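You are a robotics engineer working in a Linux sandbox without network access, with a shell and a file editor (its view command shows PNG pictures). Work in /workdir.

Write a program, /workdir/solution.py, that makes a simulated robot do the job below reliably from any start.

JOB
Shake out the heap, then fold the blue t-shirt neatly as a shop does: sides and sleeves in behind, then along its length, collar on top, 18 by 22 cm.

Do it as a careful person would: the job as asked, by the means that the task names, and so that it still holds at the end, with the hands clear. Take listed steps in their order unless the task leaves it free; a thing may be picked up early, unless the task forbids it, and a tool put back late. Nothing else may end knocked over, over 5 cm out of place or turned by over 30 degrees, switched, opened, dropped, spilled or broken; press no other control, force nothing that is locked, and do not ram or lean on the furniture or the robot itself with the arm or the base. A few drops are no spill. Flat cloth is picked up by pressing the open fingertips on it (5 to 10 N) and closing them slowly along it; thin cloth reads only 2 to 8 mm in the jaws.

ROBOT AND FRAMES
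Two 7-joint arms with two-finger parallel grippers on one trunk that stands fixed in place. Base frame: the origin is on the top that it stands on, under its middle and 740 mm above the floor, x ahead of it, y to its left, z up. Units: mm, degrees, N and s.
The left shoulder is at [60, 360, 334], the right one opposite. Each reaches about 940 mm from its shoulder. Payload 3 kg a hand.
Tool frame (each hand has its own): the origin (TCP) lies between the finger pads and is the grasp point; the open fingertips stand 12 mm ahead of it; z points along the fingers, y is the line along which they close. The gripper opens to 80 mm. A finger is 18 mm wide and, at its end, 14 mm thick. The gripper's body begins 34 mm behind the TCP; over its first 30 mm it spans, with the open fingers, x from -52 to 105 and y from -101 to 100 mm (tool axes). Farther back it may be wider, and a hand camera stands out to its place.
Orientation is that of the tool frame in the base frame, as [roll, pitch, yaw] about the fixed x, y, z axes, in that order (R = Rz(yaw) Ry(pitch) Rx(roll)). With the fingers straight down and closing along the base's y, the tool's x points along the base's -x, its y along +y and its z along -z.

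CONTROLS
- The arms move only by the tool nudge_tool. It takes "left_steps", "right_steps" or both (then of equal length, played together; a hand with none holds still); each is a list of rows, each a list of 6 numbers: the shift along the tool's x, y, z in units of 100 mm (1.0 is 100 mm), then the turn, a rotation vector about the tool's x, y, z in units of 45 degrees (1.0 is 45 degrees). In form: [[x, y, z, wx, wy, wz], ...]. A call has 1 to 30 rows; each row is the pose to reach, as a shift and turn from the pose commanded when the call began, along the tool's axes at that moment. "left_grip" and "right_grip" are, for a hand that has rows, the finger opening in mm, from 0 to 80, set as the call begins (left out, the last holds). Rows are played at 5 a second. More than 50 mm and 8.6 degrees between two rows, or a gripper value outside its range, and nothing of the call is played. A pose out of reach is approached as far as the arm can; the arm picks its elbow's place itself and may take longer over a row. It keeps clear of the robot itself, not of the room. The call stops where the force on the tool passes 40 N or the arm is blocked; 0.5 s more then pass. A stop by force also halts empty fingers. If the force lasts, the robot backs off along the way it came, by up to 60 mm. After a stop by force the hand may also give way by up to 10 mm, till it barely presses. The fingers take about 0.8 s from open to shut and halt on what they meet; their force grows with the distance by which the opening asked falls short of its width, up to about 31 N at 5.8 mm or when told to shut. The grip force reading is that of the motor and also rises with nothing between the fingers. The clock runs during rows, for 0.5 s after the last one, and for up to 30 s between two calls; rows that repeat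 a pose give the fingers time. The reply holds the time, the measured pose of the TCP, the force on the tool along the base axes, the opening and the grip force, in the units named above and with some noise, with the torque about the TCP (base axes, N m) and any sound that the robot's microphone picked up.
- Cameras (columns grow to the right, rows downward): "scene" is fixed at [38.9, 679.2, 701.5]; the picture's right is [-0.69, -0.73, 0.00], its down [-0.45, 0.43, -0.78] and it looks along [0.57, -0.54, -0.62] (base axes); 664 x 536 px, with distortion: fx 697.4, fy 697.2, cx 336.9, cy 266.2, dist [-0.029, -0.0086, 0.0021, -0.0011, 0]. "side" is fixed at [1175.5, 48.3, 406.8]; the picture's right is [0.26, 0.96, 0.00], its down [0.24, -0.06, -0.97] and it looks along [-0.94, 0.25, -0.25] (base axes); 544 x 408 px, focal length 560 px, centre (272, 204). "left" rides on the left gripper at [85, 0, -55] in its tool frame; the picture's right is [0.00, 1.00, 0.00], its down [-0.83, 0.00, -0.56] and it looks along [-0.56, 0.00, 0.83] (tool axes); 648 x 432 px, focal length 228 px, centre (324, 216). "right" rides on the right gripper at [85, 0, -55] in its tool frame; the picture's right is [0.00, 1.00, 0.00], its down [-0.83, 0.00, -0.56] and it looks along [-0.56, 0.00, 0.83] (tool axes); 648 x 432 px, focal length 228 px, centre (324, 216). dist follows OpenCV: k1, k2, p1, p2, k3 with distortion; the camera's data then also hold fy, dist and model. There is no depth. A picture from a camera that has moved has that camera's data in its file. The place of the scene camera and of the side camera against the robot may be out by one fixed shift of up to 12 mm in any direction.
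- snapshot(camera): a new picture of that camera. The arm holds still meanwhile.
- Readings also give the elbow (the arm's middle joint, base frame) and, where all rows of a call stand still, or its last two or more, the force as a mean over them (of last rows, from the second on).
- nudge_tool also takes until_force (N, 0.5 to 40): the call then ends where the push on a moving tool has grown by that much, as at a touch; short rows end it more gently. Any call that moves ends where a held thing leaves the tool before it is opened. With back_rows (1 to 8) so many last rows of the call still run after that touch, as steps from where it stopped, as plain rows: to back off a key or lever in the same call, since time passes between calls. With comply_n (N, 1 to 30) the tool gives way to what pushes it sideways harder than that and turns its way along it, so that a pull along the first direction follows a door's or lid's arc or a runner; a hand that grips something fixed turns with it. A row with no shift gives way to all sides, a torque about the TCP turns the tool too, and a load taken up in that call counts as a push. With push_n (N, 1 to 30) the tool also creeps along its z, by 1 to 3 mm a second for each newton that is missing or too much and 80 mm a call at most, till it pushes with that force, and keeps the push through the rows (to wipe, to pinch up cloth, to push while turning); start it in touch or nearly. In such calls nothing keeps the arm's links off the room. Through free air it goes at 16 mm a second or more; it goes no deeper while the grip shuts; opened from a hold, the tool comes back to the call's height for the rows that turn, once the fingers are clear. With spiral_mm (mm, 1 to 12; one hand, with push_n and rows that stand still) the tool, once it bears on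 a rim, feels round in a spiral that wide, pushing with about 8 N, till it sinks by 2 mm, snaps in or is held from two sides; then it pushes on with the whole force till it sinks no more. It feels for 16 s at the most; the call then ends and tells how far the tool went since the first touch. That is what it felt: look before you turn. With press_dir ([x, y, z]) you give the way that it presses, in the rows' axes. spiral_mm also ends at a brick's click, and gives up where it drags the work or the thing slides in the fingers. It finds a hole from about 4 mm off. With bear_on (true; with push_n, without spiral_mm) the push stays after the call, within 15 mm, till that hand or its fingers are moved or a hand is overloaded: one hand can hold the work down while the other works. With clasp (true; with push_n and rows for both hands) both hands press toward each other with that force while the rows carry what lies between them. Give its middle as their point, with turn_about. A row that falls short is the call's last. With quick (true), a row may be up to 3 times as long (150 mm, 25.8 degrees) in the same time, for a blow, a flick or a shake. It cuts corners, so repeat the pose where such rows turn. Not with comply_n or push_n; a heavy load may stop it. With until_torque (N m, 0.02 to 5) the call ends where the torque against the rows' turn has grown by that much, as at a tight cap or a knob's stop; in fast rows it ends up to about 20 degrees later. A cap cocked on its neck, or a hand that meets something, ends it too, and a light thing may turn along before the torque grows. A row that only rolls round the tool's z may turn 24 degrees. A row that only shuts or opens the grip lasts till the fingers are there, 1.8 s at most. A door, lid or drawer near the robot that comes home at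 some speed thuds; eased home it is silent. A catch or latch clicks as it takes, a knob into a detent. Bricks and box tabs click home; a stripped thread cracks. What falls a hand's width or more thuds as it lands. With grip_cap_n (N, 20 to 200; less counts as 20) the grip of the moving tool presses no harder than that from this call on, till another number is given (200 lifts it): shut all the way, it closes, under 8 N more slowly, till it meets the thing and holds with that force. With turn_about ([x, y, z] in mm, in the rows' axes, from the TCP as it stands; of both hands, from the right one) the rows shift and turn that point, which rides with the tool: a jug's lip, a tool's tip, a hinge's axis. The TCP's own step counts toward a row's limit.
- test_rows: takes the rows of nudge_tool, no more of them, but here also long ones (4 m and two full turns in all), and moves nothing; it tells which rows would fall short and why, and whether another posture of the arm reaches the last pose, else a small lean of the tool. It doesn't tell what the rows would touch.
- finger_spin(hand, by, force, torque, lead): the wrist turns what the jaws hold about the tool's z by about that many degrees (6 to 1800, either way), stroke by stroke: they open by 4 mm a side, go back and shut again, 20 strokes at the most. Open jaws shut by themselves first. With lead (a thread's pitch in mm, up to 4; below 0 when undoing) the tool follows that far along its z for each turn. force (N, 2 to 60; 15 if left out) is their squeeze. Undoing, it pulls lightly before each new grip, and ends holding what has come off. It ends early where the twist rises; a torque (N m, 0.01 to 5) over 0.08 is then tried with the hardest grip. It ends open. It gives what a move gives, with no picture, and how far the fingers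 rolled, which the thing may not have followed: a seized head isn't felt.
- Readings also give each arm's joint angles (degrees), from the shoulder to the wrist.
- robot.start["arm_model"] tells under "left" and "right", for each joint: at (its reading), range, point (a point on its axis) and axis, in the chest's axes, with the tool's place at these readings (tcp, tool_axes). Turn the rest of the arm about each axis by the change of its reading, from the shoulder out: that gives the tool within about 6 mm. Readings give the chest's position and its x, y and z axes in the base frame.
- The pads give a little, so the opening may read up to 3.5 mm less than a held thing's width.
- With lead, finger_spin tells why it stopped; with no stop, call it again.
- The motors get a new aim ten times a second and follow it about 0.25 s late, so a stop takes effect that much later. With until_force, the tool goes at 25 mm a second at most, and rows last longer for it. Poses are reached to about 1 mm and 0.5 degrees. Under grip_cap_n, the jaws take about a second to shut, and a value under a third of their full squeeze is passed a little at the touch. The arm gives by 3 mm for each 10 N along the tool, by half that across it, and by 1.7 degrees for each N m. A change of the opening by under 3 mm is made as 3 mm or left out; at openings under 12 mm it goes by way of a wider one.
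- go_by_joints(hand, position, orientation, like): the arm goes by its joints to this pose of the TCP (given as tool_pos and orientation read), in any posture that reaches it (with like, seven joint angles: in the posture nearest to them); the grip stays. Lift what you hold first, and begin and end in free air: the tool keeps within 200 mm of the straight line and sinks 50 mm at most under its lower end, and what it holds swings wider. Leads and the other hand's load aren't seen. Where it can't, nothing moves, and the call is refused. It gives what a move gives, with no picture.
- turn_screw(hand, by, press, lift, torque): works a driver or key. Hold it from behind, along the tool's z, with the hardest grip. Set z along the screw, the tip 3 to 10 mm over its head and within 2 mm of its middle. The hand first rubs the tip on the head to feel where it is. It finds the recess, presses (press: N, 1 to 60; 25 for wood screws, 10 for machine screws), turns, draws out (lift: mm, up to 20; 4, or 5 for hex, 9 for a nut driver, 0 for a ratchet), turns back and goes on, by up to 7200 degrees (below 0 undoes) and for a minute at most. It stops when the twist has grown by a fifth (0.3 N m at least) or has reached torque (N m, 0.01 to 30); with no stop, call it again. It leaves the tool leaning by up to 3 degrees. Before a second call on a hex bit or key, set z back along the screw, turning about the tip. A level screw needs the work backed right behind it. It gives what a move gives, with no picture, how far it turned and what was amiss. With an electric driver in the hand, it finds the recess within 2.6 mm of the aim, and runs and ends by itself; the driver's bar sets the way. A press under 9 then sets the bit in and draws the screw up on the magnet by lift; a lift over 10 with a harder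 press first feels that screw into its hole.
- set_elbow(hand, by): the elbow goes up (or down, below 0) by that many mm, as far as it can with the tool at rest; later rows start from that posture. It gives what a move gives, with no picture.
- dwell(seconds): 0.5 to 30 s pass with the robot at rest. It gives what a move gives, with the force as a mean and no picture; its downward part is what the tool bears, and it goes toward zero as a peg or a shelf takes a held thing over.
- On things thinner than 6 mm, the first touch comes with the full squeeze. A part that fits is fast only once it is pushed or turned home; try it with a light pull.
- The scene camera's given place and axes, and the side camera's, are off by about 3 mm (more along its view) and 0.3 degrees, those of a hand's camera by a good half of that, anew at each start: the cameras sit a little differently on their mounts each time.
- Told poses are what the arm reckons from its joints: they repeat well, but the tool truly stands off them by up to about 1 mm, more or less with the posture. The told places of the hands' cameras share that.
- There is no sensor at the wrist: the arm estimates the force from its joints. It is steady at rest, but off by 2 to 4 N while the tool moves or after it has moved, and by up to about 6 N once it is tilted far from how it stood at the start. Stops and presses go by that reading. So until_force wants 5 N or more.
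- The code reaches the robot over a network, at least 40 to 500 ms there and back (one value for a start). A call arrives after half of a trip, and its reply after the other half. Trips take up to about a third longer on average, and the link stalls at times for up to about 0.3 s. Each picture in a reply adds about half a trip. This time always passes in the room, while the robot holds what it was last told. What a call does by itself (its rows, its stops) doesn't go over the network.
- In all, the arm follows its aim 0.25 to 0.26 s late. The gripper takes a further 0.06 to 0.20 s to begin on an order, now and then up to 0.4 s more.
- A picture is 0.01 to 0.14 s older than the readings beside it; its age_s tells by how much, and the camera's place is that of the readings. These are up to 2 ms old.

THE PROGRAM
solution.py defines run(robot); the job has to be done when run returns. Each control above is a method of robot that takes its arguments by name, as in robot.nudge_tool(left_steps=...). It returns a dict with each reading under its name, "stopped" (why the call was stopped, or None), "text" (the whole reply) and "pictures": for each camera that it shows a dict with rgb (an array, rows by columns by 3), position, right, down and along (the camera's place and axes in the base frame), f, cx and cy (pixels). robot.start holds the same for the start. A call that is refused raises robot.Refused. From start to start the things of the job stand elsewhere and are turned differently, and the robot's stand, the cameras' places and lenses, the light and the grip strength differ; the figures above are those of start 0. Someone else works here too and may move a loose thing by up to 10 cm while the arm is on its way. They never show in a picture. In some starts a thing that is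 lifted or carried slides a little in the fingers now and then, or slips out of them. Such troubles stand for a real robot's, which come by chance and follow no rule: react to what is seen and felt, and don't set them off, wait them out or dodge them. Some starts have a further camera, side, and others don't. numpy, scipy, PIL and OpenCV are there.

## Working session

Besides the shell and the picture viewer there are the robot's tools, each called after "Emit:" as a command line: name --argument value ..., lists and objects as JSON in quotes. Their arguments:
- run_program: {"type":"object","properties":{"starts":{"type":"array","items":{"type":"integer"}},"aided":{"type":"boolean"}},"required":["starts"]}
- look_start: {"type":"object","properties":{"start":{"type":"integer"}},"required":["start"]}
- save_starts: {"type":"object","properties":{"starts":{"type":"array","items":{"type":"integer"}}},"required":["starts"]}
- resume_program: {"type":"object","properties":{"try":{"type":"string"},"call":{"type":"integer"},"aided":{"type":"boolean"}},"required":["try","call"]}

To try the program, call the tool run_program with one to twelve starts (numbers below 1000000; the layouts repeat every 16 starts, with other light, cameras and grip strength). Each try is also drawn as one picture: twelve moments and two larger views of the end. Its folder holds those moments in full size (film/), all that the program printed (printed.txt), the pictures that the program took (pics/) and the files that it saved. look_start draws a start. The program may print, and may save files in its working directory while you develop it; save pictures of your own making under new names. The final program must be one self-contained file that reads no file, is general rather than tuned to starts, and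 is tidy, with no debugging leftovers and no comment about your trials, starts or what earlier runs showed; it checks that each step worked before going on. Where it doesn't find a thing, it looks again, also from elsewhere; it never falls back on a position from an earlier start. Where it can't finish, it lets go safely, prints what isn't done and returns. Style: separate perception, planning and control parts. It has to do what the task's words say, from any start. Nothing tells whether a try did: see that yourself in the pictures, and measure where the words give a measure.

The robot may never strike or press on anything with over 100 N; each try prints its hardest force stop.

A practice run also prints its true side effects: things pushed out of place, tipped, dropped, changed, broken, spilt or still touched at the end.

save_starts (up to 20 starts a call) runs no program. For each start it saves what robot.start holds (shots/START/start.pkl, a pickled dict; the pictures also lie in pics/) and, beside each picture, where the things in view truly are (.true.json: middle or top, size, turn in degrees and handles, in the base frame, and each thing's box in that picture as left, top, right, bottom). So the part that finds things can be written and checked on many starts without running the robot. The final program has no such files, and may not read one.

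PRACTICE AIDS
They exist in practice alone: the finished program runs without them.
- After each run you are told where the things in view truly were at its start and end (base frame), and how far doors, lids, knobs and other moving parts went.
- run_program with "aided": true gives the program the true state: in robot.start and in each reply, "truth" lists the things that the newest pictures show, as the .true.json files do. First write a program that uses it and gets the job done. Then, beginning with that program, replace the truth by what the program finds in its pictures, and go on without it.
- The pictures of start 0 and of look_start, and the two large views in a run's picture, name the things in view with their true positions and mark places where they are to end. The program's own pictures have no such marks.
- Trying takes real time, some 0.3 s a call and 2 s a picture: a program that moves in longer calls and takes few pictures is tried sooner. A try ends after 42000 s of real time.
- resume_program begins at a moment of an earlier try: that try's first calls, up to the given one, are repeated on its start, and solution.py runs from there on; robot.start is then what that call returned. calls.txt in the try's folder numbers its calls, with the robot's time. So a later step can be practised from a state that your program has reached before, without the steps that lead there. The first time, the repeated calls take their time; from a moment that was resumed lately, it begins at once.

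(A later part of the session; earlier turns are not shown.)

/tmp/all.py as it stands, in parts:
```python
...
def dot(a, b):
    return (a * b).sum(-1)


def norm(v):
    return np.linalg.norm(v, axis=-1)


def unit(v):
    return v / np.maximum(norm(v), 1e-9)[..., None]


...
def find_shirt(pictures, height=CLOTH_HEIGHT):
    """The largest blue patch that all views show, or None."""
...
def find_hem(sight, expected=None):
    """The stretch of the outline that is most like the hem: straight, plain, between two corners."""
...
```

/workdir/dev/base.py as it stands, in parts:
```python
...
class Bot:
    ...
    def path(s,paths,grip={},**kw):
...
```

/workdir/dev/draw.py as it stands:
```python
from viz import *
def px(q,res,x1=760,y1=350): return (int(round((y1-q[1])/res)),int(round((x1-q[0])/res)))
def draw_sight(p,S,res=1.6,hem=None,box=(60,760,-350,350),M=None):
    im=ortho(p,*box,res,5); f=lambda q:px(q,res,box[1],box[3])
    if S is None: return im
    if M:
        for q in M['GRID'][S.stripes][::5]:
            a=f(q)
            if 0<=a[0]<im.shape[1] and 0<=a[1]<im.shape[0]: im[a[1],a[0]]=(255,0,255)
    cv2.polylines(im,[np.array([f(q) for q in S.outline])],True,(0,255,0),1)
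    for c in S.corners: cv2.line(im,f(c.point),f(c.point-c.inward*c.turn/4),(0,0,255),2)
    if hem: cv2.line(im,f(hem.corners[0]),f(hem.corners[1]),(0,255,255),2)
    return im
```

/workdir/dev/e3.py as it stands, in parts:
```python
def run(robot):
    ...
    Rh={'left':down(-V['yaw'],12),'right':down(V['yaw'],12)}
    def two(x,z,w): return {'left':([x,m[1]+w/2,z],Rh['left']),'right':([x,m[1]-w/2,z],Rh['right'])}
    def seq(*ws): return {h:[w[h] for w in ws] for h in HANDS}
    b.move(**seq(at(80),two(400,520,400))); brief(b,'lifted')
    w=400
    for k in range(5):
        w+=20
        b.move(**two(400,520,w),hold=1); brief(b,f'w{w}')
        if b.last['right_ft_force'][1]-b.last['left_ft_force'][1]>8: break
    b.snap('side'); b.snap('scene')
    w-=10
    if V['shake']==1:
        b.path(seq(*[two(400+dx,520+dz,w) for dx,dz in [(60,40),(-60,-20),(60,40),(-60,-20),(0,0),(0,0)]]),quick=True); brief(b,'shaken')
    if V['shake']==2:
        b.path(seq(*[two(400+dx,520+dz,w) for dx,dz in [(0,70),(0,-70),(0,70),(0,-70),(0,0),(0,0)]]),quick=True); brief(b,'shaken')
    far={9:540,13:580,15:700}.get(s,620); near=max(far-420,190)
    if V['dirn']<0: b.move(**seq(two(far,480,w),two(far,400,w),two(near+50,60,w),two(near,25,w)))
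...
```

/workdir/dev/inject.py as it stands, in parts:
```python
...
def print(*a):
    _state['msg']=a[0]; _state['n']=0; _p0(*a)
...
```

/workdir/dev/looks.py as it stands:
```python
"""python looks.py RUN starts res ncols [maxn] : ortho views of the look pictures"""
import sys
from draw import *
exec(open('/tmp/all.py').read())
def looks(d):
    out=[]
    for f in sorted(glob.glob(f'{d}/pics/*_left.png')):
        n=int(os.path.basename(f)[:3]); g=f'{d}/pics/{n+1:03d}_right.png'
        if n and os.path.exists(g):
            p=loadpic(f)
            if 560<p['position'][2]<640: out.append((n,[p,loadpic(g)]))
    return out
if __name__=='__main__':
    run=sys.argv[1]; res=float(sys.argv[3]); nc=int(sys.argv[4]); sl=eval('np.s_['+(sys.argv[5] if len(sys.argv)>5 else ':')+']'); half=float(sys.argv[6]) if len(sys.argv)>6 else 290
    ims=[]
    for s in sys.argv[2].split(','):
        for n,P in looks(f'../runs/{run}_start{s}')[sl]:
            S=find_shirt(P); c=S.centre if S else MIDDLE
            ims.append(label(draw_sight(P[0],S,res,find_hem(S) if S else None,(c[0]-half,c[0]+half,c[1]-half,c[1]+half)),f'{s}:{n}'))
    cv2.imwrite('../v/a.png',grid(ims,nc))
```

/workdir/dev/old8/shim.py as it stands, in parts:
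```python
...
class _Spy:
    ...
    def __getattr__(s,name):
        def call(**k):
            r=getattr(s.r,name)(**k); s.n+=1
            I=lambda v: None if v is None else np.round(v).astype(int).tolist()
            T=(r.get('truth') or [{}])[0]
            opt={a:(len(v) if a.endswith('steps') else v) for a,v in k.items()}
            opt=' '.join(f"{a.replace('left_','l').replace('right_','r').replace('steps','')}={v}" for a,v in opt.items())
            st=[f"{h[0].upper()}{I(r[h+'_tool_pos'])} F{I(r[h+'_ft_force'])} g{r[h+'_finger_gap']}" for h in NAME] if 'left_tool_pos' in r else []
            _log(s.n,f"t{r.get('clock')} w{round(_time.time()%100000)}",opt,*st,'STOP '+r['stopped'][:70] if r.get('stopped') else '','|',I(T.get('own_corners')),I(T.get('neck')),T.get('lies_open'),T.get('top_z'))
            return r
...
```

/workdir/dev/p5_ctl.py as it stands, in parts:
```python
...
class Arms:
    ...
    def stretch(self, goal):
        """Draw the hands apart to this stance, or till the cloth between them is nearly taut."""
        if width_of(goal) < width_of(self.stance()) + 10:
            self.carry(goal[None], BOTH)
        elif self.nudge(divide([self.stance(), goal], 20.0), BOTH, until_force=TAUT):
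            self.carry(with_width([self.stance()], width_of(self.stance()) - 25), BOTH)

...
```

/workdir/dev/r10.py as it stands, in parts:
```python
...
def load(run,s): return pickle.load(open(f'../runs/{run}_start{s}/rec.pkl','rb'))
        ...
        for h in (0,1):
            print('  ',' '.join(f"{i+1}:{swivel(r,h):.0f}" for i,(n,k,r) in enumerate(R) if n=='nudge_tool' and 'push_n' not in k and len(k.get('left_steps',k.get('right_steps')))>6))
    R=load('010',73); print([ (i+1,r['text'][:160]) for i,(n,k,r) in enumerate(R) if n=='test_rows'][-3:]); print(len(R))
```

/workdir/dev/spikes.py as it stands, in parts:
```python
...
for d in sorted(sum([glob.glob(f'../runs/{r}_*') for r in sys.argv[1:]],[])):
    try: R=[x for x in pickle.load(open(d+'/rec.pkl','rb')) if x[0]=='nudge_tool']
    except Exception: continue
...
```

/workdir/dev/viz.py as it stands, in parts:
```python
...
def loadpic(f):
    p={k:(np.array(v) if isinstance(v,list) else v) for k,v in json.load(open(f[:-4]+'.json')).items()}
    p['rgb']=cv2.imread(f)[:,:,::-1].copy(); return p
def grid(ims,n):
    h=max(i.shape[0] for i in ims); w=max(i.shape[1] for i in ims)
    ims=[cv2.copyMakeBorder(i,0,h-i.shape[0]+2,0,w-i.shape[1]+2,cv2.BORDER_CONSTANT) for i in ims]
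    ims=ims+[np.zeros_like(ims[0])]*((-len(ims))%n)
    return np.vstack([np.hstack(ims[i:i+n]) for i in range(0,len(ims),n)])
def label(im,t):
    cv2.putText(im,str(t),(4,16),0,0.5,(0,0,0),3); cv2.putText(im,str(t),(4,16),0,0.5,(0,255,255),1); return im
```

View /workdir/v/a.png

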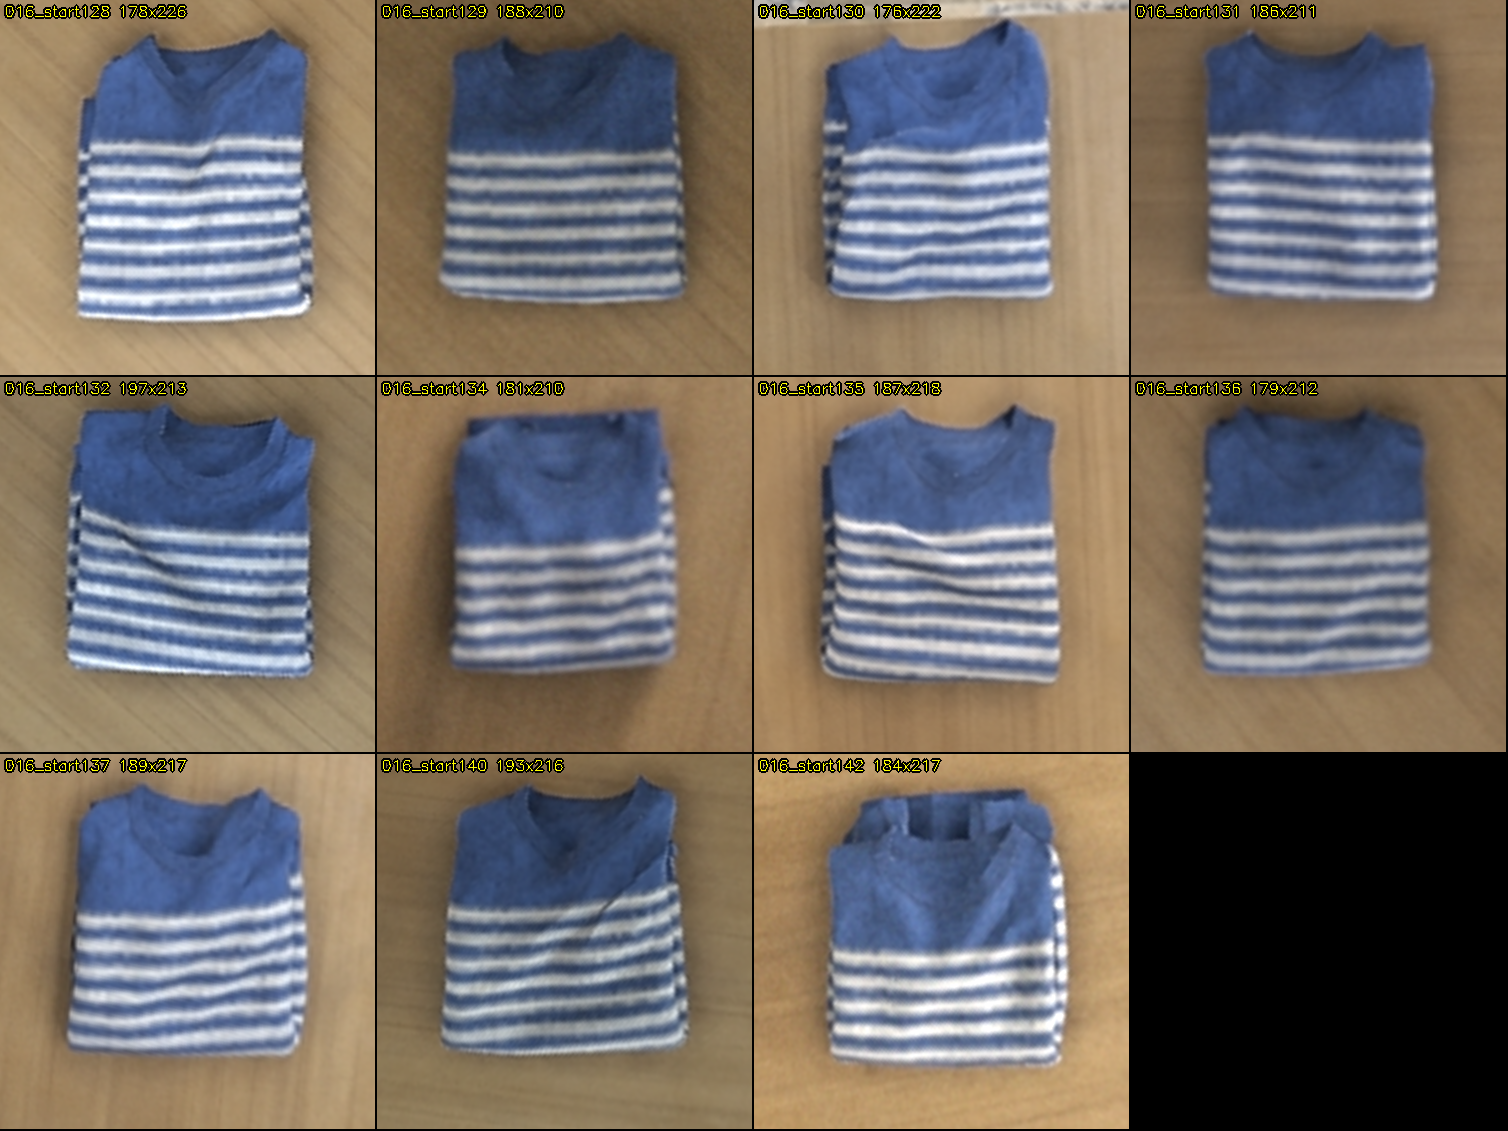

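```bash
cd /workdir/dev; python looks.py 016 141 2.4 6 : 300; head -12 ../runs/016_start141/calls.txt | cut -c1-260; wc -l ../runs/016_start141/calls.txt
```

```text
1 0.2 s test_rows
2 3.0 s nudge_tool
3 3.3 s snapshot
4 3.5 s snapshot
5 25.9 s test_rows
6 28.2 s nudge_tool
7 28.4 s snapshot
8 28.7 s snapshot
9 30.7 s test_rows
10 30.9 s test_rows
11 31.1 s test_rows
12 31.3 s test_rows
543 ../runs/016_start141/calls.txt
```

View /workdir/v/a.png

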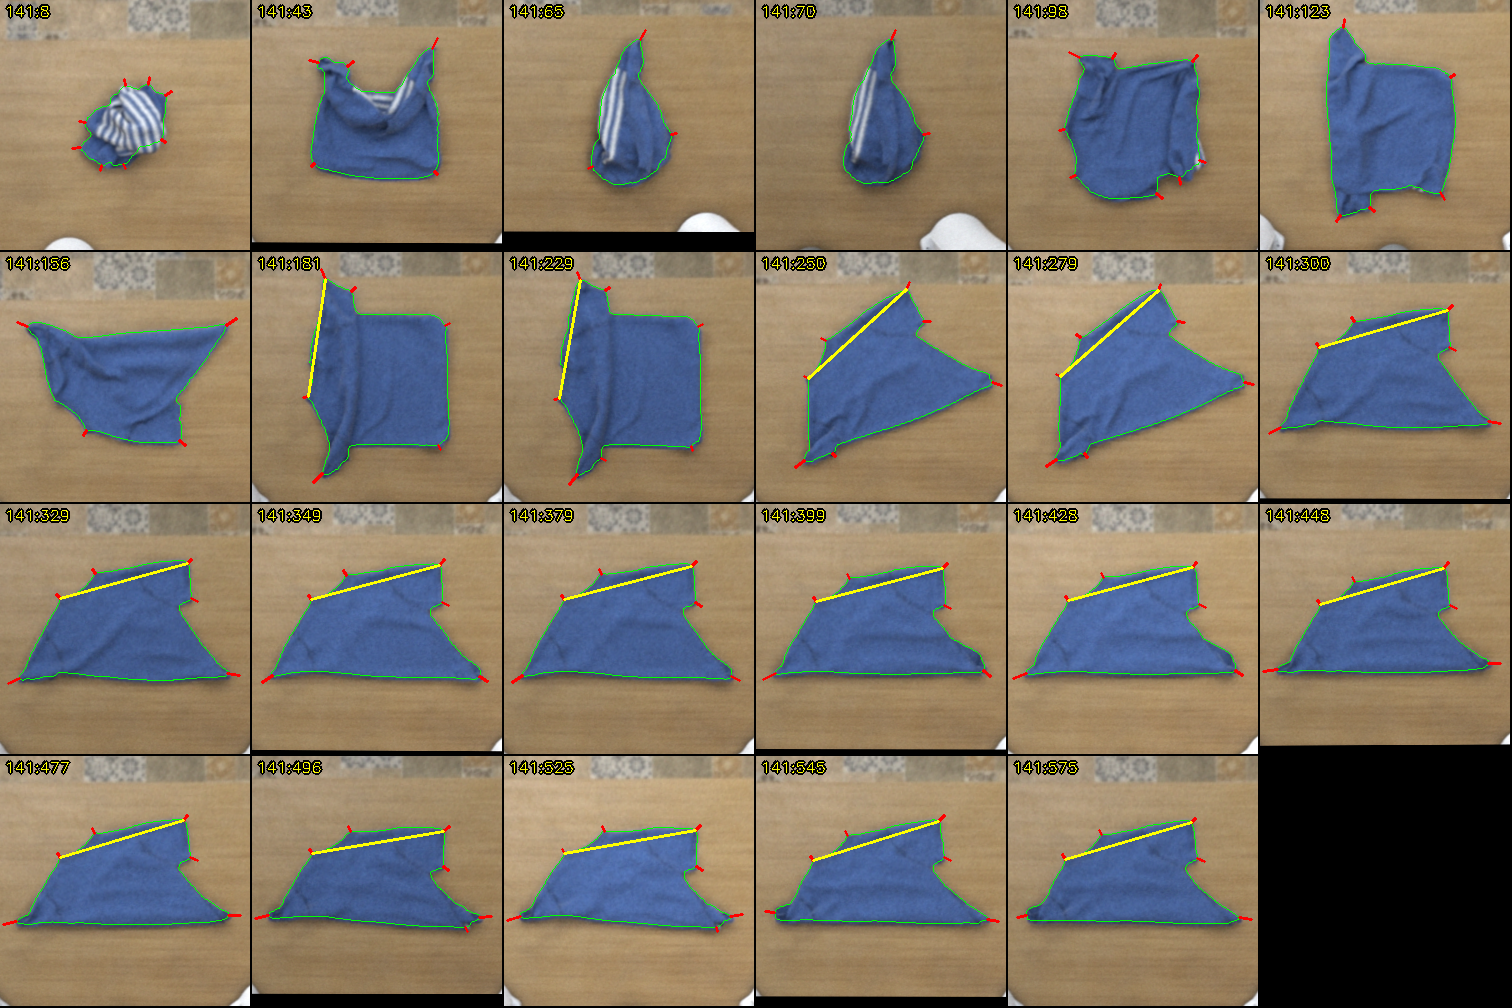

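```bash
cd /workdir/dev; python looks.py 016 129 2.8 7 : 300
```

```text
(no output)
```

View /workdir/v/a.png

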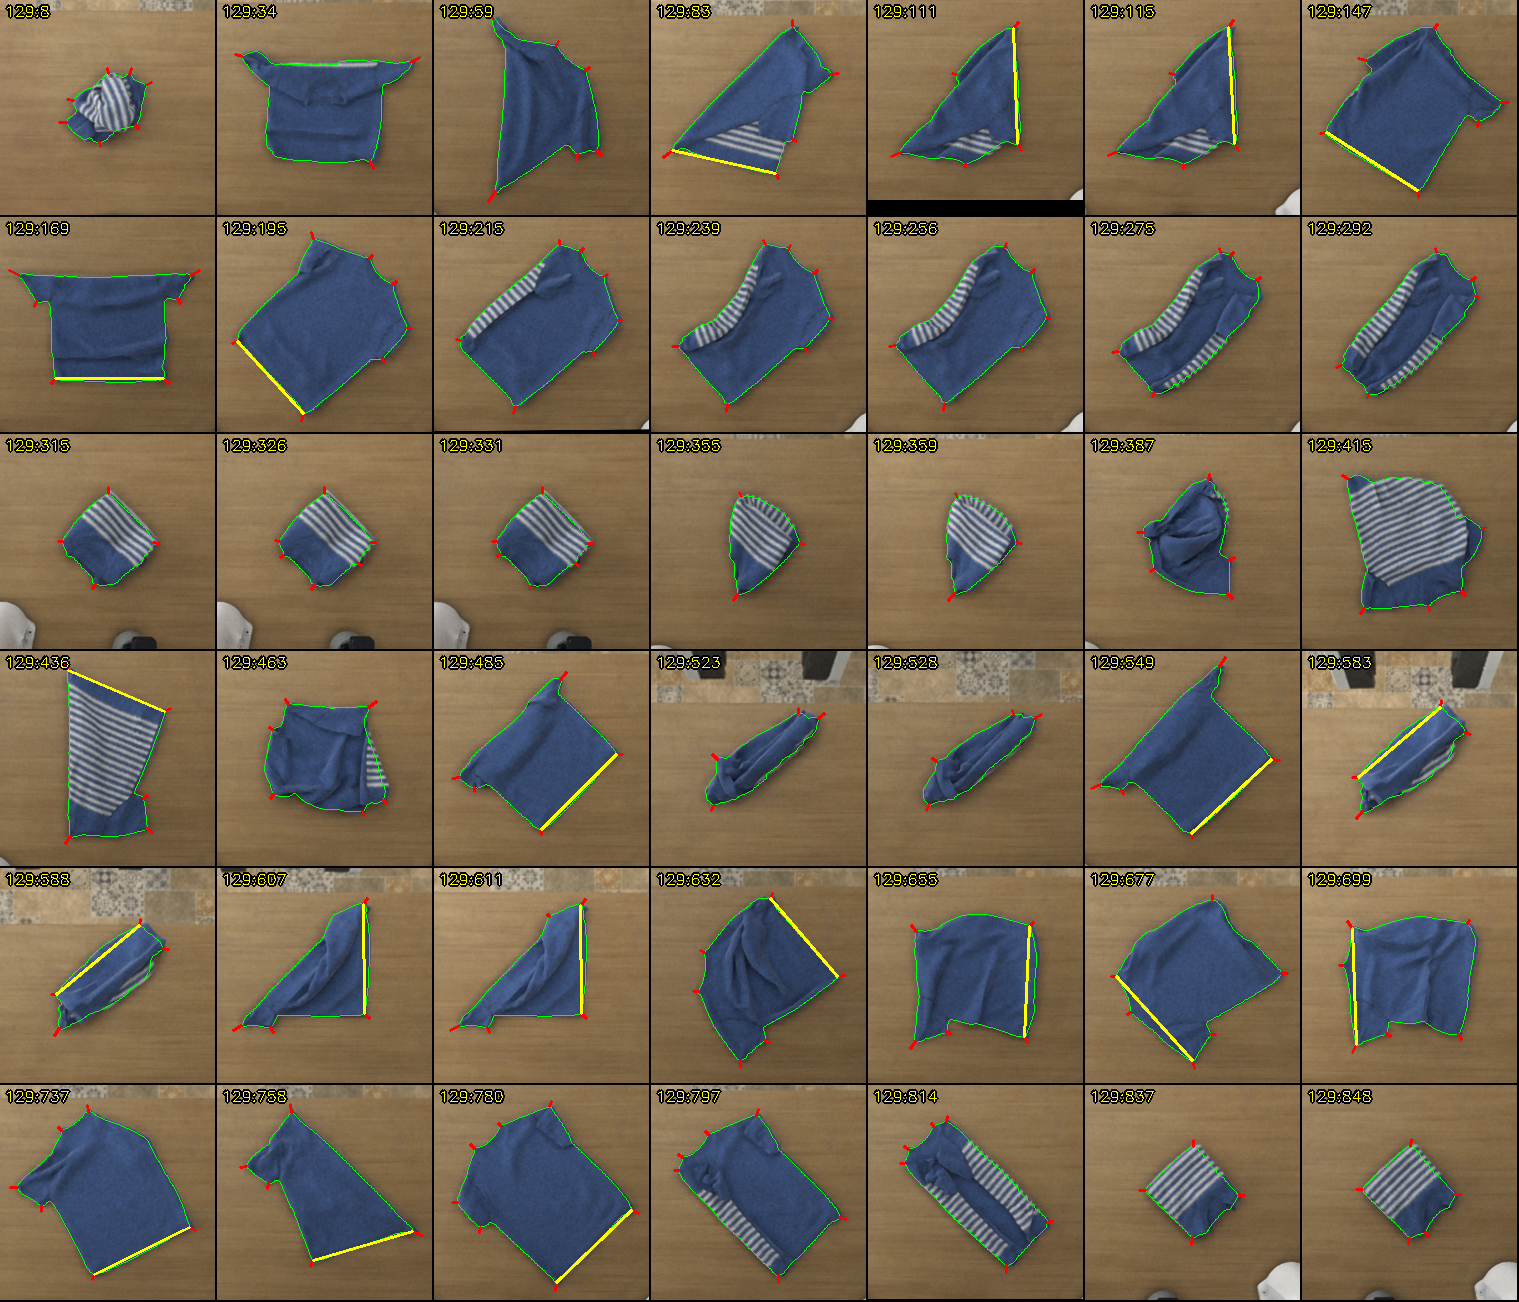

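```bash
cd /workdir/dev; cat > firsts.py <<'E'
"""python firsts.py RUN starts : the look after the first spread"""
import sys
from looks import *
ims=[]
for a in sys.argv[1:]:
    run,s=a.split(':')[:2]; L=looks(f'../runs/{run}_start{s}')
    if a.count(':')==2: n=int(a.split(':')[2]); P=dict(L)[n]; S=find_shirt(P)
    else:
        for n,P in L:
            S=find_shirt(P)
            if S.area>58000: break
    c=S.centre; half=285
    ims.append(label(draw_sight(P[0],S,1.5,find_hem(S),(c[0]-half,c[0]+half,c[1]-half,c[1]+half)),f'{s}:{n} a{S.area/1000:.0f}'))
cv2.imwrite('../v/a.png',grid(ims,4))
E
python firsts.py 016:129 016:141 016:136 016:140 016:135 016:128 016:130 016:131 016:132 016:134 016:137 016:142
```

```text
(no output)
```

View /workdir/v/a.png

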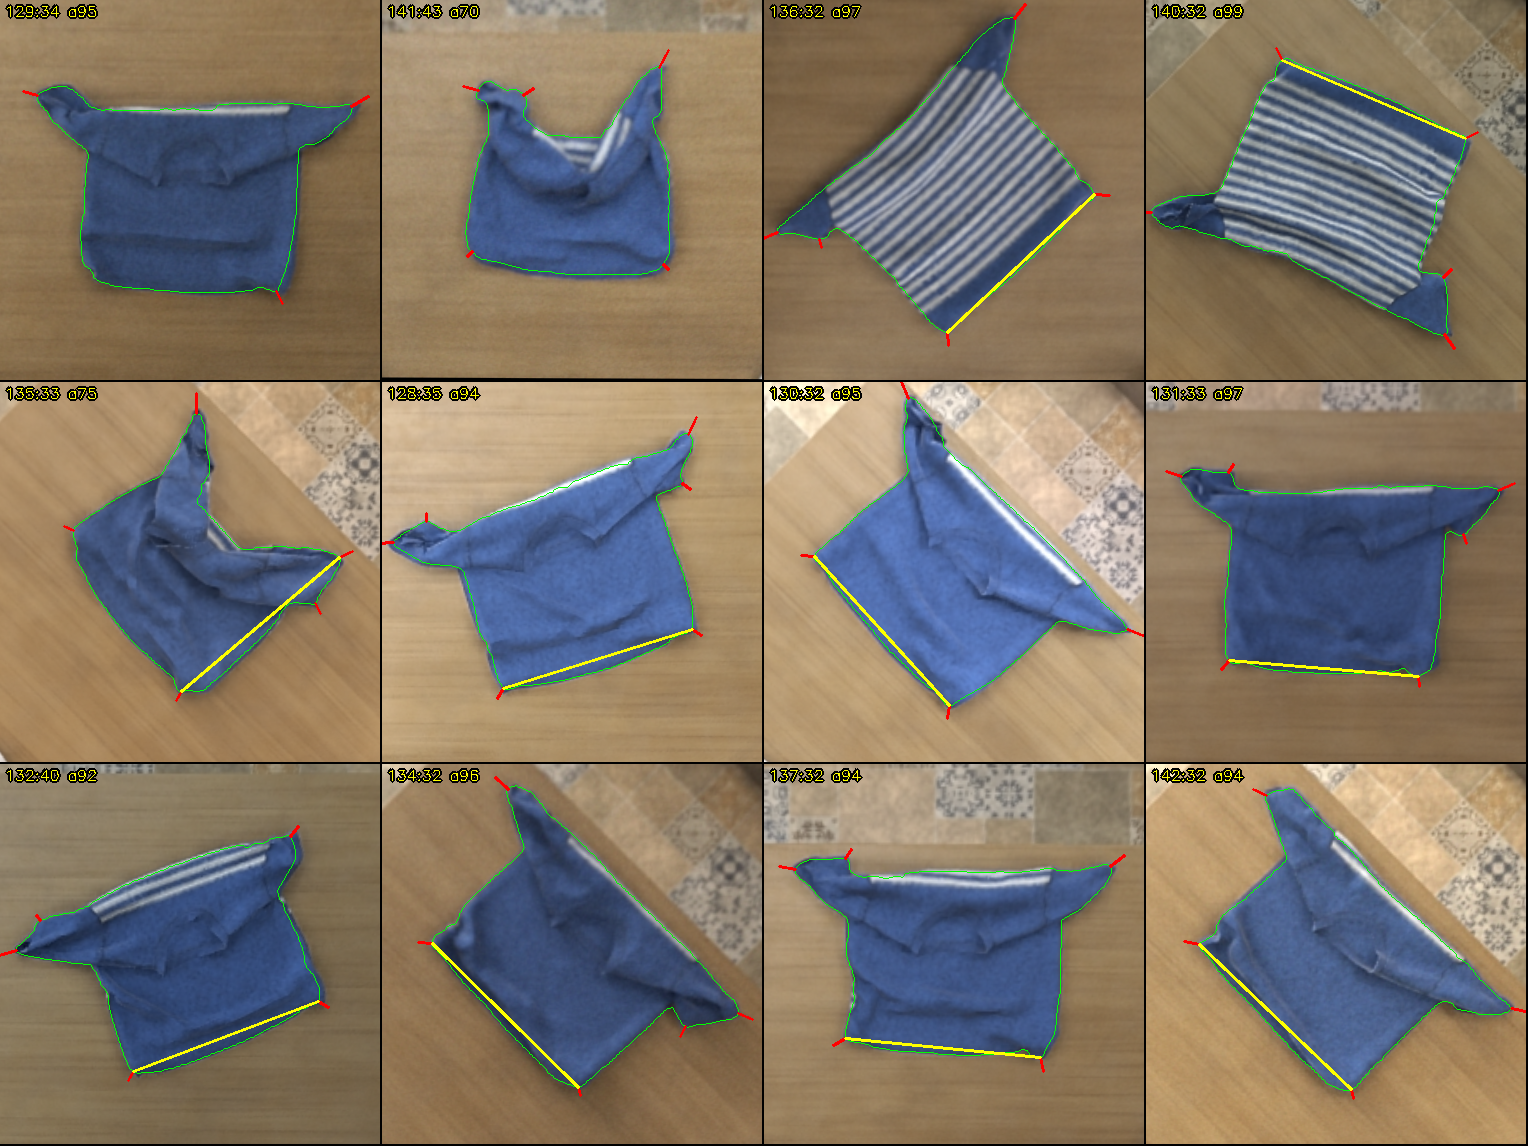

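```bash
cd /workdir/dev; cat > /tmp/s.py <<'E'
import sys,glob,pickle,re; sys.path.insert(0,'/tmp'); from all import *
for d in sorted(glob.glob('../runs/01[345]_*')):
    try: R=[x for x in pickle.load(open(d+'/rec.pkl','rb')) if x[0]=='nudge_tool']
    except Exception: continue
    for i,(n,k,r) in enumerate(R):
        if k.get('until_force'):
            W=lambda r:norm(np.subtract(r['left_tool_pos'],r['right_tool_pos']))
            e=unit(np.subtract(r['left_tool_pos'],r['right_tool_pos']))
            F=lambda r:(round(-dot(np.array(r['left_ft_force']),e),1),round(dot(np.array(r['right_ft_force']),e),1))
            goal=W(R[i-1][2])+100*(norm(np.array(k['left_steps'][-1][:3]))+norm(np.array(k['right_steps'][-1][:3])))
            if r['stopped']: print(d[-12:],i,'from %.0f to %.0f goal %.0f'%(W(R[i-1][2]),W(r),goal),*map(lambda t:[float(x) for x in t],(F(R[i-1][2]),F(r),F(R[i+1][2]))),r['stopped'][:110])
            else: print(d[-12:],i,'   free %.0f to %.0f'%(W(R[i-1][2]),W(r)),[float(x) for x in F(R[i-1][2])],[float(x) for x in F(r)])
E
python /tmp/s.py > /tmp/o.txt; grep -c free /tmp/o.txt; grep -v free /tmp/o.txt; grep free /tmp/o.txt | awk 'NR%6==0'
```

```text
61
/013_start87 8 from 215 to 409 goal 460 [0.6, -2.5] [-1.3, -0.1] [-1.2, -0.9] stopped in row 6 (right hand): the force on the tool changed by as much as was asked; the commanded pose now l
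/013_start89 57 from 381 to 454 goal 460 [0.4, -0.0] [0.7, 1.1] [-0.4, -1.7] stopped in row 3 (right hand): the force on the tool changed by as much as was asked; the commanded pose now l
014_start102 18 from 212 to 450 goal 460 [1.7, -0.5] [3.8, 2.8] [0.2, -1.1] stopped in row 7 (left hand): the force on the tool changed by as much as was asked; the commanded pose now li
015_start115 72 from 237 to 293 goal 460 [0.5, 0.2] [3.1, 4.0] [-0.4, 0.8] stopped in row 2 (right hand): the force on the tool changed by as much as was asked; the commanded pose now l
015_start115 86 from 367 to 438 goal 460 [0.2, -0.5] [2.7, 3.4] [-0.5, 0.8] stopped in row 3 (left hand): the force on the tool changed by as much as was asked; the commanded pose now li
015_start115 114 from 353 to 421 goal 460 [-0.4, -1.3] [0.3, -1.1] [1.1, -0.8] stopped in row 3 (left hand): the force on the tool changed by as much as was asked; the commanded pose now li
015_start115 141 from 258 to 346 goal 460 [0.7, -0.2] [3.6, 4.1] [-0.6, 0.6] stopped in row 4 (left hand): the force on the tool changed by as much as was asked; the commanded pose now li
015_start115 178 from 405 to 430 goal 460 [-1.6, 0.4] [1.4, 0.4] [0.3, 1.0] stopped in row 2 (left hand): the force on the tool changed by as much as was asked; the commanded pose now li
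015_start118 135 from 243 to 308 goal 460 [0.1, 0.2] [2.9, 4.4] [0.4, -1.0] stopped in row 3 (left hand): the force on the tool changed by as much as was asked; the commanded pose now li
015_start118 149 from 186 to 216 goal 460 [0.2, 0.6] [3.8, 2.5] [0.8, -0.2] stopped in row 2 (left hand): the force on the tool changed by as much as was asked; the commanded pose now li
015_start118 204 from 292 to 333 goal 460 [0.7, -0.6] [2.3, 3.8] [-0.8, 1.2] stopped in row 2 (right hand): the force on the tool changed by as much as was asked; the commanded pose now l
015_start120 87 from 220 to 262 goal 460 [1.2, 0.9] [3.5, 2.5] [-0.7, 1.6] stopped in row 2 (left hand): the force on the tool changed by as much as was asked; the commanded pose now li
015_start120 101 from 236 to 314 goal 460 [1.0, 1.8] [3.7, 5.5] [0.1, 3.3] stopped in row 3 (right hand): the force on the tool changed by as much as was asked; the commanded pose now l
015_start120 115 from 306 to 368 goal 460 [-1.2, -0.5] [2.4, 2.1] [0.3, 0.5] stopped in row 2 (left hand): the force on the tool changed by as much as was asked; the commanded pose now li
015_start120 150 from 141 to 189 goal 460 [-0.7, 0.5] [3.2, 3.0] [-1.2, -0.8] stopped in row 2 (left hand): the force on the tool changed by as much as was asked; the commanded pose now li
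015_start121 71 from 235 to 295 goal 460 [0.5, 0.3] [3.5, 4.2] [-0.3, 1.0] stopped in row 3 (left hand): the force on the tool changed by as much as was asked; the commanded pose now li
015_start124 94 from 264 to 375 goal 460 [0.3, -0.1] [5.6, 4.9] [0.8, -0.5] stopped in row 4 (right hand): the force on the tool changed by as much as was asked; the commanded pose now l
/013_start83 51    free 441 to 460 [1.5, 0.8] [1.9, 1.3]
/013_start88 13    free 213 to 459 [1.3, -0.6] [2.2, 1.6]
/013_start92 7    free 214 to 460 [-0.2, -2.1] [1.3, 0.6]
014_start104 9    free 215 to 460 [0.8, -0.9] [1.1, -0.7]
014_start111 7    free 216 to 460 [0.8, 2.2] [0.0, 1.7]
015_start114 8    free 216 to 460 [-1.6, -1.3] [0.3, 0.6]
015_start118 38    free 414 to 459 [0.6, -0.3] [1.5, 1.4]
015_start118 249    free 425 to 461 [0.2, 0.4] [-0.1, 0.8]
015_start121 84    free 383 to 459 [1.2, 0.9] [2.7, 2.9]
015_start125 8    free 219 to 459 [-0.8, 1.0] [1.4, 1.6]
```

```bash
cd /workdir/runs; for d in 015_start115 014_start98 014_start106 013_start81; do echo == $d; grep -n -B11 -A4 'fell short of its aim' $d/log.txt | sed 's/|.*//' | cut -c1-210; done; sed -n 450,500p 016_start129/calls.txt | awk '{printf "%s:%s ",$1,substr($4,1,5)}'
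```

```text
== 015_start115
136-178 t287.4 w84702 l=18 r=18 L[528,-134,142,-100,0,0] F[-2,0,2] g2.6 R[260,-90,142,90,-6,0] F[1,0,1] g1.9 STOP stopped in row 6 (left hand): the arm was blocked (arm near the other arm); the commanded pose i
137-179 t288.3 w84717 hand=right by=107.23287048368422 L[528,-135,141,-100,0,0] F[0,0,2] g2.6 R[260,-91,142,90,-6,0] F[1,0,1] g1.9   
138-180 t290.2 w84750 l=14 r=14 L[511,-24,260,-91,0,0] F[2,-2,-1] g2.6 R[243,-32,242,88,0,0] F[0,0,2] g1.9   
139-181 t291.1 w84764 hand=right by=220.4039269282631 L[511,-25,260,-90,0,0] F[3,-2,-1] g2.6 R[243,-32,242,88,0,0] F[0,0,2] g1.9   
140-182 t291.9 w84778 l=11 r=11 L[509,-10,275,-89,0,0] F[0,-3,0] g2.6 R[243,-32,242,88,0,0] F[0,0,2] g1.9   
141-183 t292.9 w84791 hand=right by=220.46980487844667 L[509,-11,275,-89,0,0] F[0,-2,-1] g2.6 R[243,-32,242,88,0,0] F[1,0,2] g1.9   
142-184 t293.7 w84803 l=11 r=11 L[508,-4,283,-89,0,0] F[0,-2,0] g2.6 R[243,-32,242,88,0,0] F[0,0,2] g1.9   
143-185 t294.6 w84815 hand=right by=220.4831233705761 L[509,-4,282,-89,0,0] F[0,-2,0] g2.6 R[243,-32,242,88,0,0] F[0,0,2] g1.9   
144-186 t295.5 w84828 l=11 r=11 L[507,0,286,-89,0,0] F[0,0,0] g2.6 R[243,-32,242,88,0,0] F[0,0,2] g1.9   
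145-187 t296.4 w84840 hand=right by=220.4964113936751 L[507,0,286,-89,0,0] F[0,0,0] g2.6 R[243,-32,242,88,0,0] F[0,0,2] g1.9   
146-188 t297.2 w84856 l=11 r=11 L[507,1,288,-88,0,0] F[0,0,0] g2.6 R[243,-32,242,88,0,0] F[0,0,2] g1.9   
147:## Setback: an arm fell short of its aim
148-   tests l1:other_arm r1:robot's_body r1:robot's_body
149-192 t298.5 w84882 l=6 r=6 L[508,1,250,-88,0,0] F[2,1,3] g2.6 R[243,-32,242,88,0,0] F[0,0,2] g1.9   
150-193 t299.8 w84905 l=1 r=1 lgrip=32 rgrip=32 L[508,1,250,-88,0,0] F[2,0,3] g31.7 R[243,-32,242,88,0,0] F[0,0,2] g31.8   
151-   tests l1:other_arm ok
== 014_start98
61-   tests r9:joint_1 r9:joint_1 r9:joint_1 r9:joint_1 l3:other_arm l2:other_arm r9:joint_1 l3:other_arm r9:joint_1,_2 r8:joint_1,_2 r8:joint_1 r9:joint_1 r8:joint_1 ok ok
62-102 t151.2 w77461 l=12 r=12 lgrip=40 rgrip=40 L[172,51,151,-48,12,18] F[0,2,1] g39.6 R[262,-50,150,-49,-24,0] F[-1,0,1] g39.6   
63-105 t154.4 w77487 l=5 r=5 lgrip=40 rgrip=40 L[173,50,27,-34,12,0] F[-2,0,1] g39.6 R[262,-49,27,-48,-24,0] F[0,-1,-1] g39.6   
64-106 t155.9 w77533 l=4 r=4 push_n=8.0 L[174,50,19,-34,12,0] F[0,-2,2] g39.6 R[259,-46,19,-48,-24,0] F[1,2,5] g39.6   
65-107 t158.1 w77593 l=1 r=1 push_n=8.0 lgrip=0 rgrip=0 L[175,49,17,-34,12,-1] F[-2,1,6] g2.0 R[259,-46,18,-48,-24,0] F[0,0,9] g2.0   
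66-108 t160.9 w77673 l=22 r=22 L[191,86,104,-48,-2,15] F[2,-3,2] g2.0 R[305,-26,103,-49,-28,0] F[-2,2,0] g2.0   
67-109 t161.8 w77702 l=18 r=18 L[191,86,104,-48,-2,15] F[2,-3,2] g2.0 R[315,-19,105,-49,-30,0] F[-3,2,-2] g2.0   
68-110 t162.8 w77730 l=18 r=18 L[191,86,104,-48,-2,15] F[2,-3,2] g2.0 R[319,-16,105,-49,-31,0] F[-5,0,0] g2.0   
69-111 t163.9 w77760 l=18 r=18 L[191,86,104,-48,-2,15] F[2,-3,2] g2.0 R[321,-14,106,-48,-32,0] F[-4,2,0] g2.0   
70-112 t164.9 w77790 l=18 r=18 L[191,86,104,-48,-2,15] F[2,-3,2] g2.0 R[323,-14,107,-49,-32,0] F[-4,1,-1] g2.0   
71-113 t165.9 w77821 l=18 r=18 L[191,86,104,-48,-2,15] F[2,-3,2] g2.0 R[324,-13,106,-48,-32,0] F[-2,2,0] g2.0   
72:## Setback: an arm fell short of its aim
73-   tests ok
74-115 t167.3 w77863 l=2 r=2 L[191,86,60,-48,-2,15] F[0,-3,0] g2.0 R[324,-13,59,-48,-32,0] F[-2,2,2] g2.0   
75-116 t168.7 w77899 l=1 r=1 lgrip=32 rgrip=32 L[190,86,60,-48,-2,15] F[0,-2,0] g32.0 R[324,-13,60,-48,-32,0] F[-1,1,2] g32.0   
76-   tests ok
== 014_start106
114-   tests ok ok
115-160 t245.6 w79275 l=18 r=18 lgrip=70 rgrip=70 L[333,-164,150,-139,0,0] F[-1,2,2] g70.3 R[351,-430,430,0,0,0] F[0,0,0] g70.0   
116-161 t246.8 w79279 l=3 L[332,-163,60,-139,0,0] F[-2,0,1] g70.3 R[351,-430,430,0,0,0] F[0,0,0] g70.0   
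117-162 t250.5 w79327 l=15 L[235,-248,34,-139,0,0] F[0,1,2] g70.3 R[351,-430,430,0,0,0] F[0,0,0] g70.0   
118-163 t251.3 w79341 l=3 L[236,-248,34,-139,0,0] F[0,1,2] g70.3 R[351,-430,430,0,0,0] F[0,0,0] g70.0   
119-164 t252.1 w79351 l=3 L[236,-248,34,-139,0,0] F[0,1,2] g70.3 R[351,-430,430,0,0,0] F[0,0,0] g70.0   
120-165 t252.9 w79365 l=3 L[236,-248,34,-139,0,0] F[0,1,2] g70.3 R[351,-430,430,0,0,0] F[0,0,0] g70.0   
121-166 t253.7 w79376 l=3 L[236,-248,34,-139,0,0] F[0,1,2] g70.3 R[351,-430,430,0,0,0] F[0,0,0] g70.0   
122-167 t254.5 w79391 l=3 L[236,-248,34,-139,0,0] F[0,1,2] g70.3 R[351,-430,430,0,0,0] F[0,0,0] g70.0   
123-   tests l1:other_arm ok
124-170 t256.8 w79418 l=4 r=4 L[268,-154,150,-139,0,0] F[-1,0,0] g70.3 R[383,-336,431,0,0,0] F[0,0,-1] g70.0   
125:## Not right yet: an arm fell short of its aim
126:## The shirt is not folded as asked: an arm fell short of its aim
127-END {'name': 'blue t-shirt', 'centre': [310.0, -176.0, 15.0], 'corners': [[180.0, -189.0, 8.0], [298.0, -304.0, 21.0], [439.0, -165.0, 22.0], [319.0, -55.0, 30.0]], 'top_z': 36.0, 'own_corners': [[264.0, -2
== 013_start81
68-97 t170.9 w71224 l=1 r=1 push_n=8.0 lgrip=12 rgrip=12 L[344,185,17,-134,0,0] F[2,-2,7] g11.5 R[243,85,16,45,12,0] F[-1,-2,9] g12.2   
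69-98 t176.7 w71401 l=1 r=1 lgrip=0 rgrip=0 L[343,185,17,-134,0,0] F[1,-2,7] g4.2 R[244,85,16,45,12,0] F[-2,-3,8] g4.8   
70-99 t181.8 w71554 l=22 r=22 L[609,-54,73,-135,0,9] F[-2,-2,0] g3.8 R[485,-177,75,45,12,0] F[2,2,-2] g4.5   
71-100 t183.0 w71590 l=2 r=2 L[617,-62,42,-135,0,18] F[-1,-2,1] g3.8 R[494,-186,42,45,12,0] F[0,1,0] g4.5   
72-101 t184.2 w71627 l=1 r=1 lgrip=16 rgrip=16 L[618,-62,41,-135,0,18] F[0,-1,0] g15.7 R[493,-186,42,45,12,0] F[1,1,0] g15.7   
73-102 t185.9 w71678 l=7 r=7 lgrip=32 rgrip=32 L[648,-92,42,-135,0,18] F[0,-1,-1] g31.7 R[534,-227,42,45,12,0] F[-2,2,-1] g31.7   
74-103 t186.9 w71705 l=4 r=4 lgrip=32 rgrip=32 L[648,-92,42,-135,0,18] F[0,0,-1] g31.7 R[534,-227,42,45,12,0] F[-2,2,0] g31.7   
75-104 t187.8 w71734 l=4 r=4 lgrip=32 rgrip=32 L[649,-92,42,-135,0,18] F[0,-1,-1] g31.7 R[534,-226,42,45,12,0] F[-1,0,1] g31.7   
76-105 t188.8 w71760 l=4 r=4 lgrip=32 rgrip=32 L[650,-92,43,-135,0,19] F[0,-1,0] g31.7 R[534,-226,42,45,12,0] F[-1,0,1] g31.7   
77-106 t189.7 w71783 l=4 r=4 lgrip=32 rgrip=32 L[650,-92,43,-135,0,19] F[0,-1,0] g31.7 R[533,-227,42,45,12,0] F[-2,1,-1] g31.7   
78-107 t190.7 w71804 l=4 r=4 lgrip=32 rgrip=32 L[650,-92,43,-135,0,19] F[0,-1,0] g31.7 R[533,-227,42,45,12,0] F[-2,1,-1] g31.7   
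79:## Setback: an arm fell short of its aim
80-   tests ok
81-109 t192.3 w71831 l=3 r=3 L[650,-92,151,-135,0,19] F[1,-2,-1] g31.7 R[533,-228,150,45,12,0] F[-2,0,-1] g31.7   
82-   tests ok
83-111 t195.5 w71839 l=18 r=18 L[596,7,366,-56,-10,8] F[1,-2,-1] g31.7 R[547,-225,376,18,-6,0] F[-2,0,-2] g31.7   
450:test_ 451:test_ 452:test_ 453:test_ 454:test_ 455:nudge 456:nudge 457:snaps 458:snaps 459:nudge 460:nudge 461:nudge 462:nudge 463:nudge 464:test_ 465:nudge 466:nudge 467:test_ 468:nudge 469:test_ 470:nudge 471:nudge 472:set_e 473:snaps 474:snaps 475:test_ 476:nudge 477:set_e 478:snaps 479:snaps 480:test_ 481:test_ 482:nudge 483:snaps 484:snaps 485:nudge 486:nudge 487:nudge 488:nudge 489:nudge 490:nudge 491:nudge 492:nudge 493:nudge 494:nudge 495:test_ 496:nudge 497:set_e 498:snaps 499:snaps 500:test_ 
```

```bash
cd /workdir/dev; python - <<'E'
from looks import *
for s in (132,142): print(s,[n for n,_ in looks(f'../runs/016_start{s}')])
E
RES=1.7 W=210 N=6 python strips.py 016 129:195 129:215 129:239 129:256 129:275 129:292 132:-6 132:-5 132:-4 132:-3 142:-5 142:-4 142:-3 134:-3 140:-4 140:-3 136:-4 136:-3
```

```text
132 [8, 40, 76, 100, 119, 137, 158, 169]
142 [8, 32, 62, 83, 103, 121, 179]
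```

View /workdir/v/a.png

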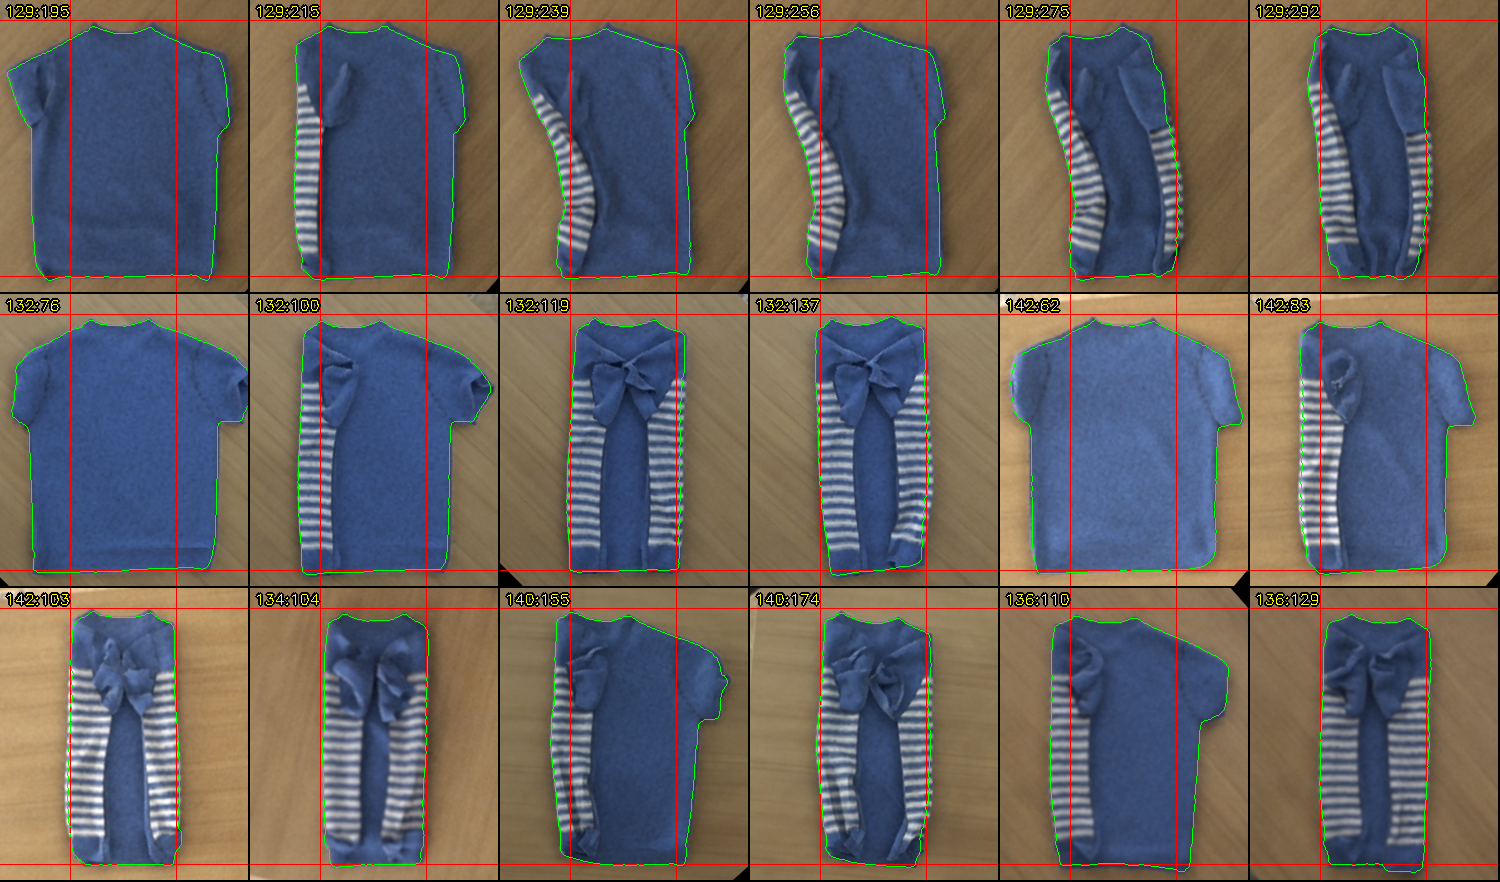

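```bash
cd /workdir/dev; sed -n 105,166p ../runs/016_start142/calls.txt | awk '{printf "%s:%s:%s ",$1,$2,substr($4,1,5)}'; ls ../runs/016_start142/pics | tail -14; python - <<'E'
from looks import *
d='../runs/016_start142/pics/'
fs=sorted(glob.glob(d+'*.png'))[-10:]
ims=[]
for f in fs:
    p=loadpic(f); print(f[-14:],np.round(p['position']))
    ims.append(label(cv2.resize(p['rgb'][:,:,::-1].copy(),(486,324)),f[-14:]))
cv2.imwrite('../v/a.png',grid(ims[2:],3))
E
```

```text
105:171.2:test_ 106:171.5:test_ 107:171.8:test_ 108:172.1:test_ 109:172.4:test_ 110:172.8:test_ 111:173.1:test_ 112:173.4:test_ 113:173.8:test_ 114:174.1:test_ 115:174.4:test_ 116:174.7:test_ 117:175.0:test_ 118:175.3:test_ 119:175.6:test_ 120:175.9:test_ 121:176.3:test_ 122:176.6:test_ 123:176.9:test_ 124:177.3:test_ 125:177.7:test_ 126:178.0:test_ 127:178.3:test_ 128:178.6:test_ 129:178.9:test_ 130:179.2:test_ 131:179.6:test_ 132:179.9:test_ 133:180.2:test_ 134:180.6:test_ 135:180.9:test_ 136:181.2:test_ 137:181.6:test_ 138:181.9:test_ 139:182.3:test_ 140:182.6:test_ 141:188.8:nudge 142:189.1:snaps 143:189.5:snaps 144:191.5:nudge 145:193.1:nudge 146:195.3:nudge 147:196.6:nudge 148:201.1:nudge 149:202.3:nudge 150:203.7:nudge 151:205.5:nudge 152:205.8:test_ 153:208.5:nudge 154:210.9:set_e 155:211.2:snaps 156:211.6:snaps 157:212.3:test_ 158:212.6:test_ 159:216.6:nudge 160:218.0:nudge 161:221.7:nudge 162:223.5:nudge 163:223.8:test_ 164:227.8:nudge 165:228.1:snaps 166:228.5:snaps 122_right.json
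122_right.png
164_left.json
164_left.png
165_right.json
165_right.png
179_left.json
179_left.png
180_right.json
180_right.png
190_left.json
190_left.png
192_right.json
192_right.png
/104_right.png [347. -79. 598.]
/108_right.png [258.  97. 204.]
s/121_left.png [365. 242. 599.]
/122_right.png [362. -58. 598.]
s/164_left.png [520. -45. 237.]
/165_right.png [ 355. -155.  185.]
s/179_left.png [315. 324. 599.]
/180_right.png [311.  21. 598.]
s/190_left.png [318. 323. 599.]
/192_right.png [316.  22. 598.]
```

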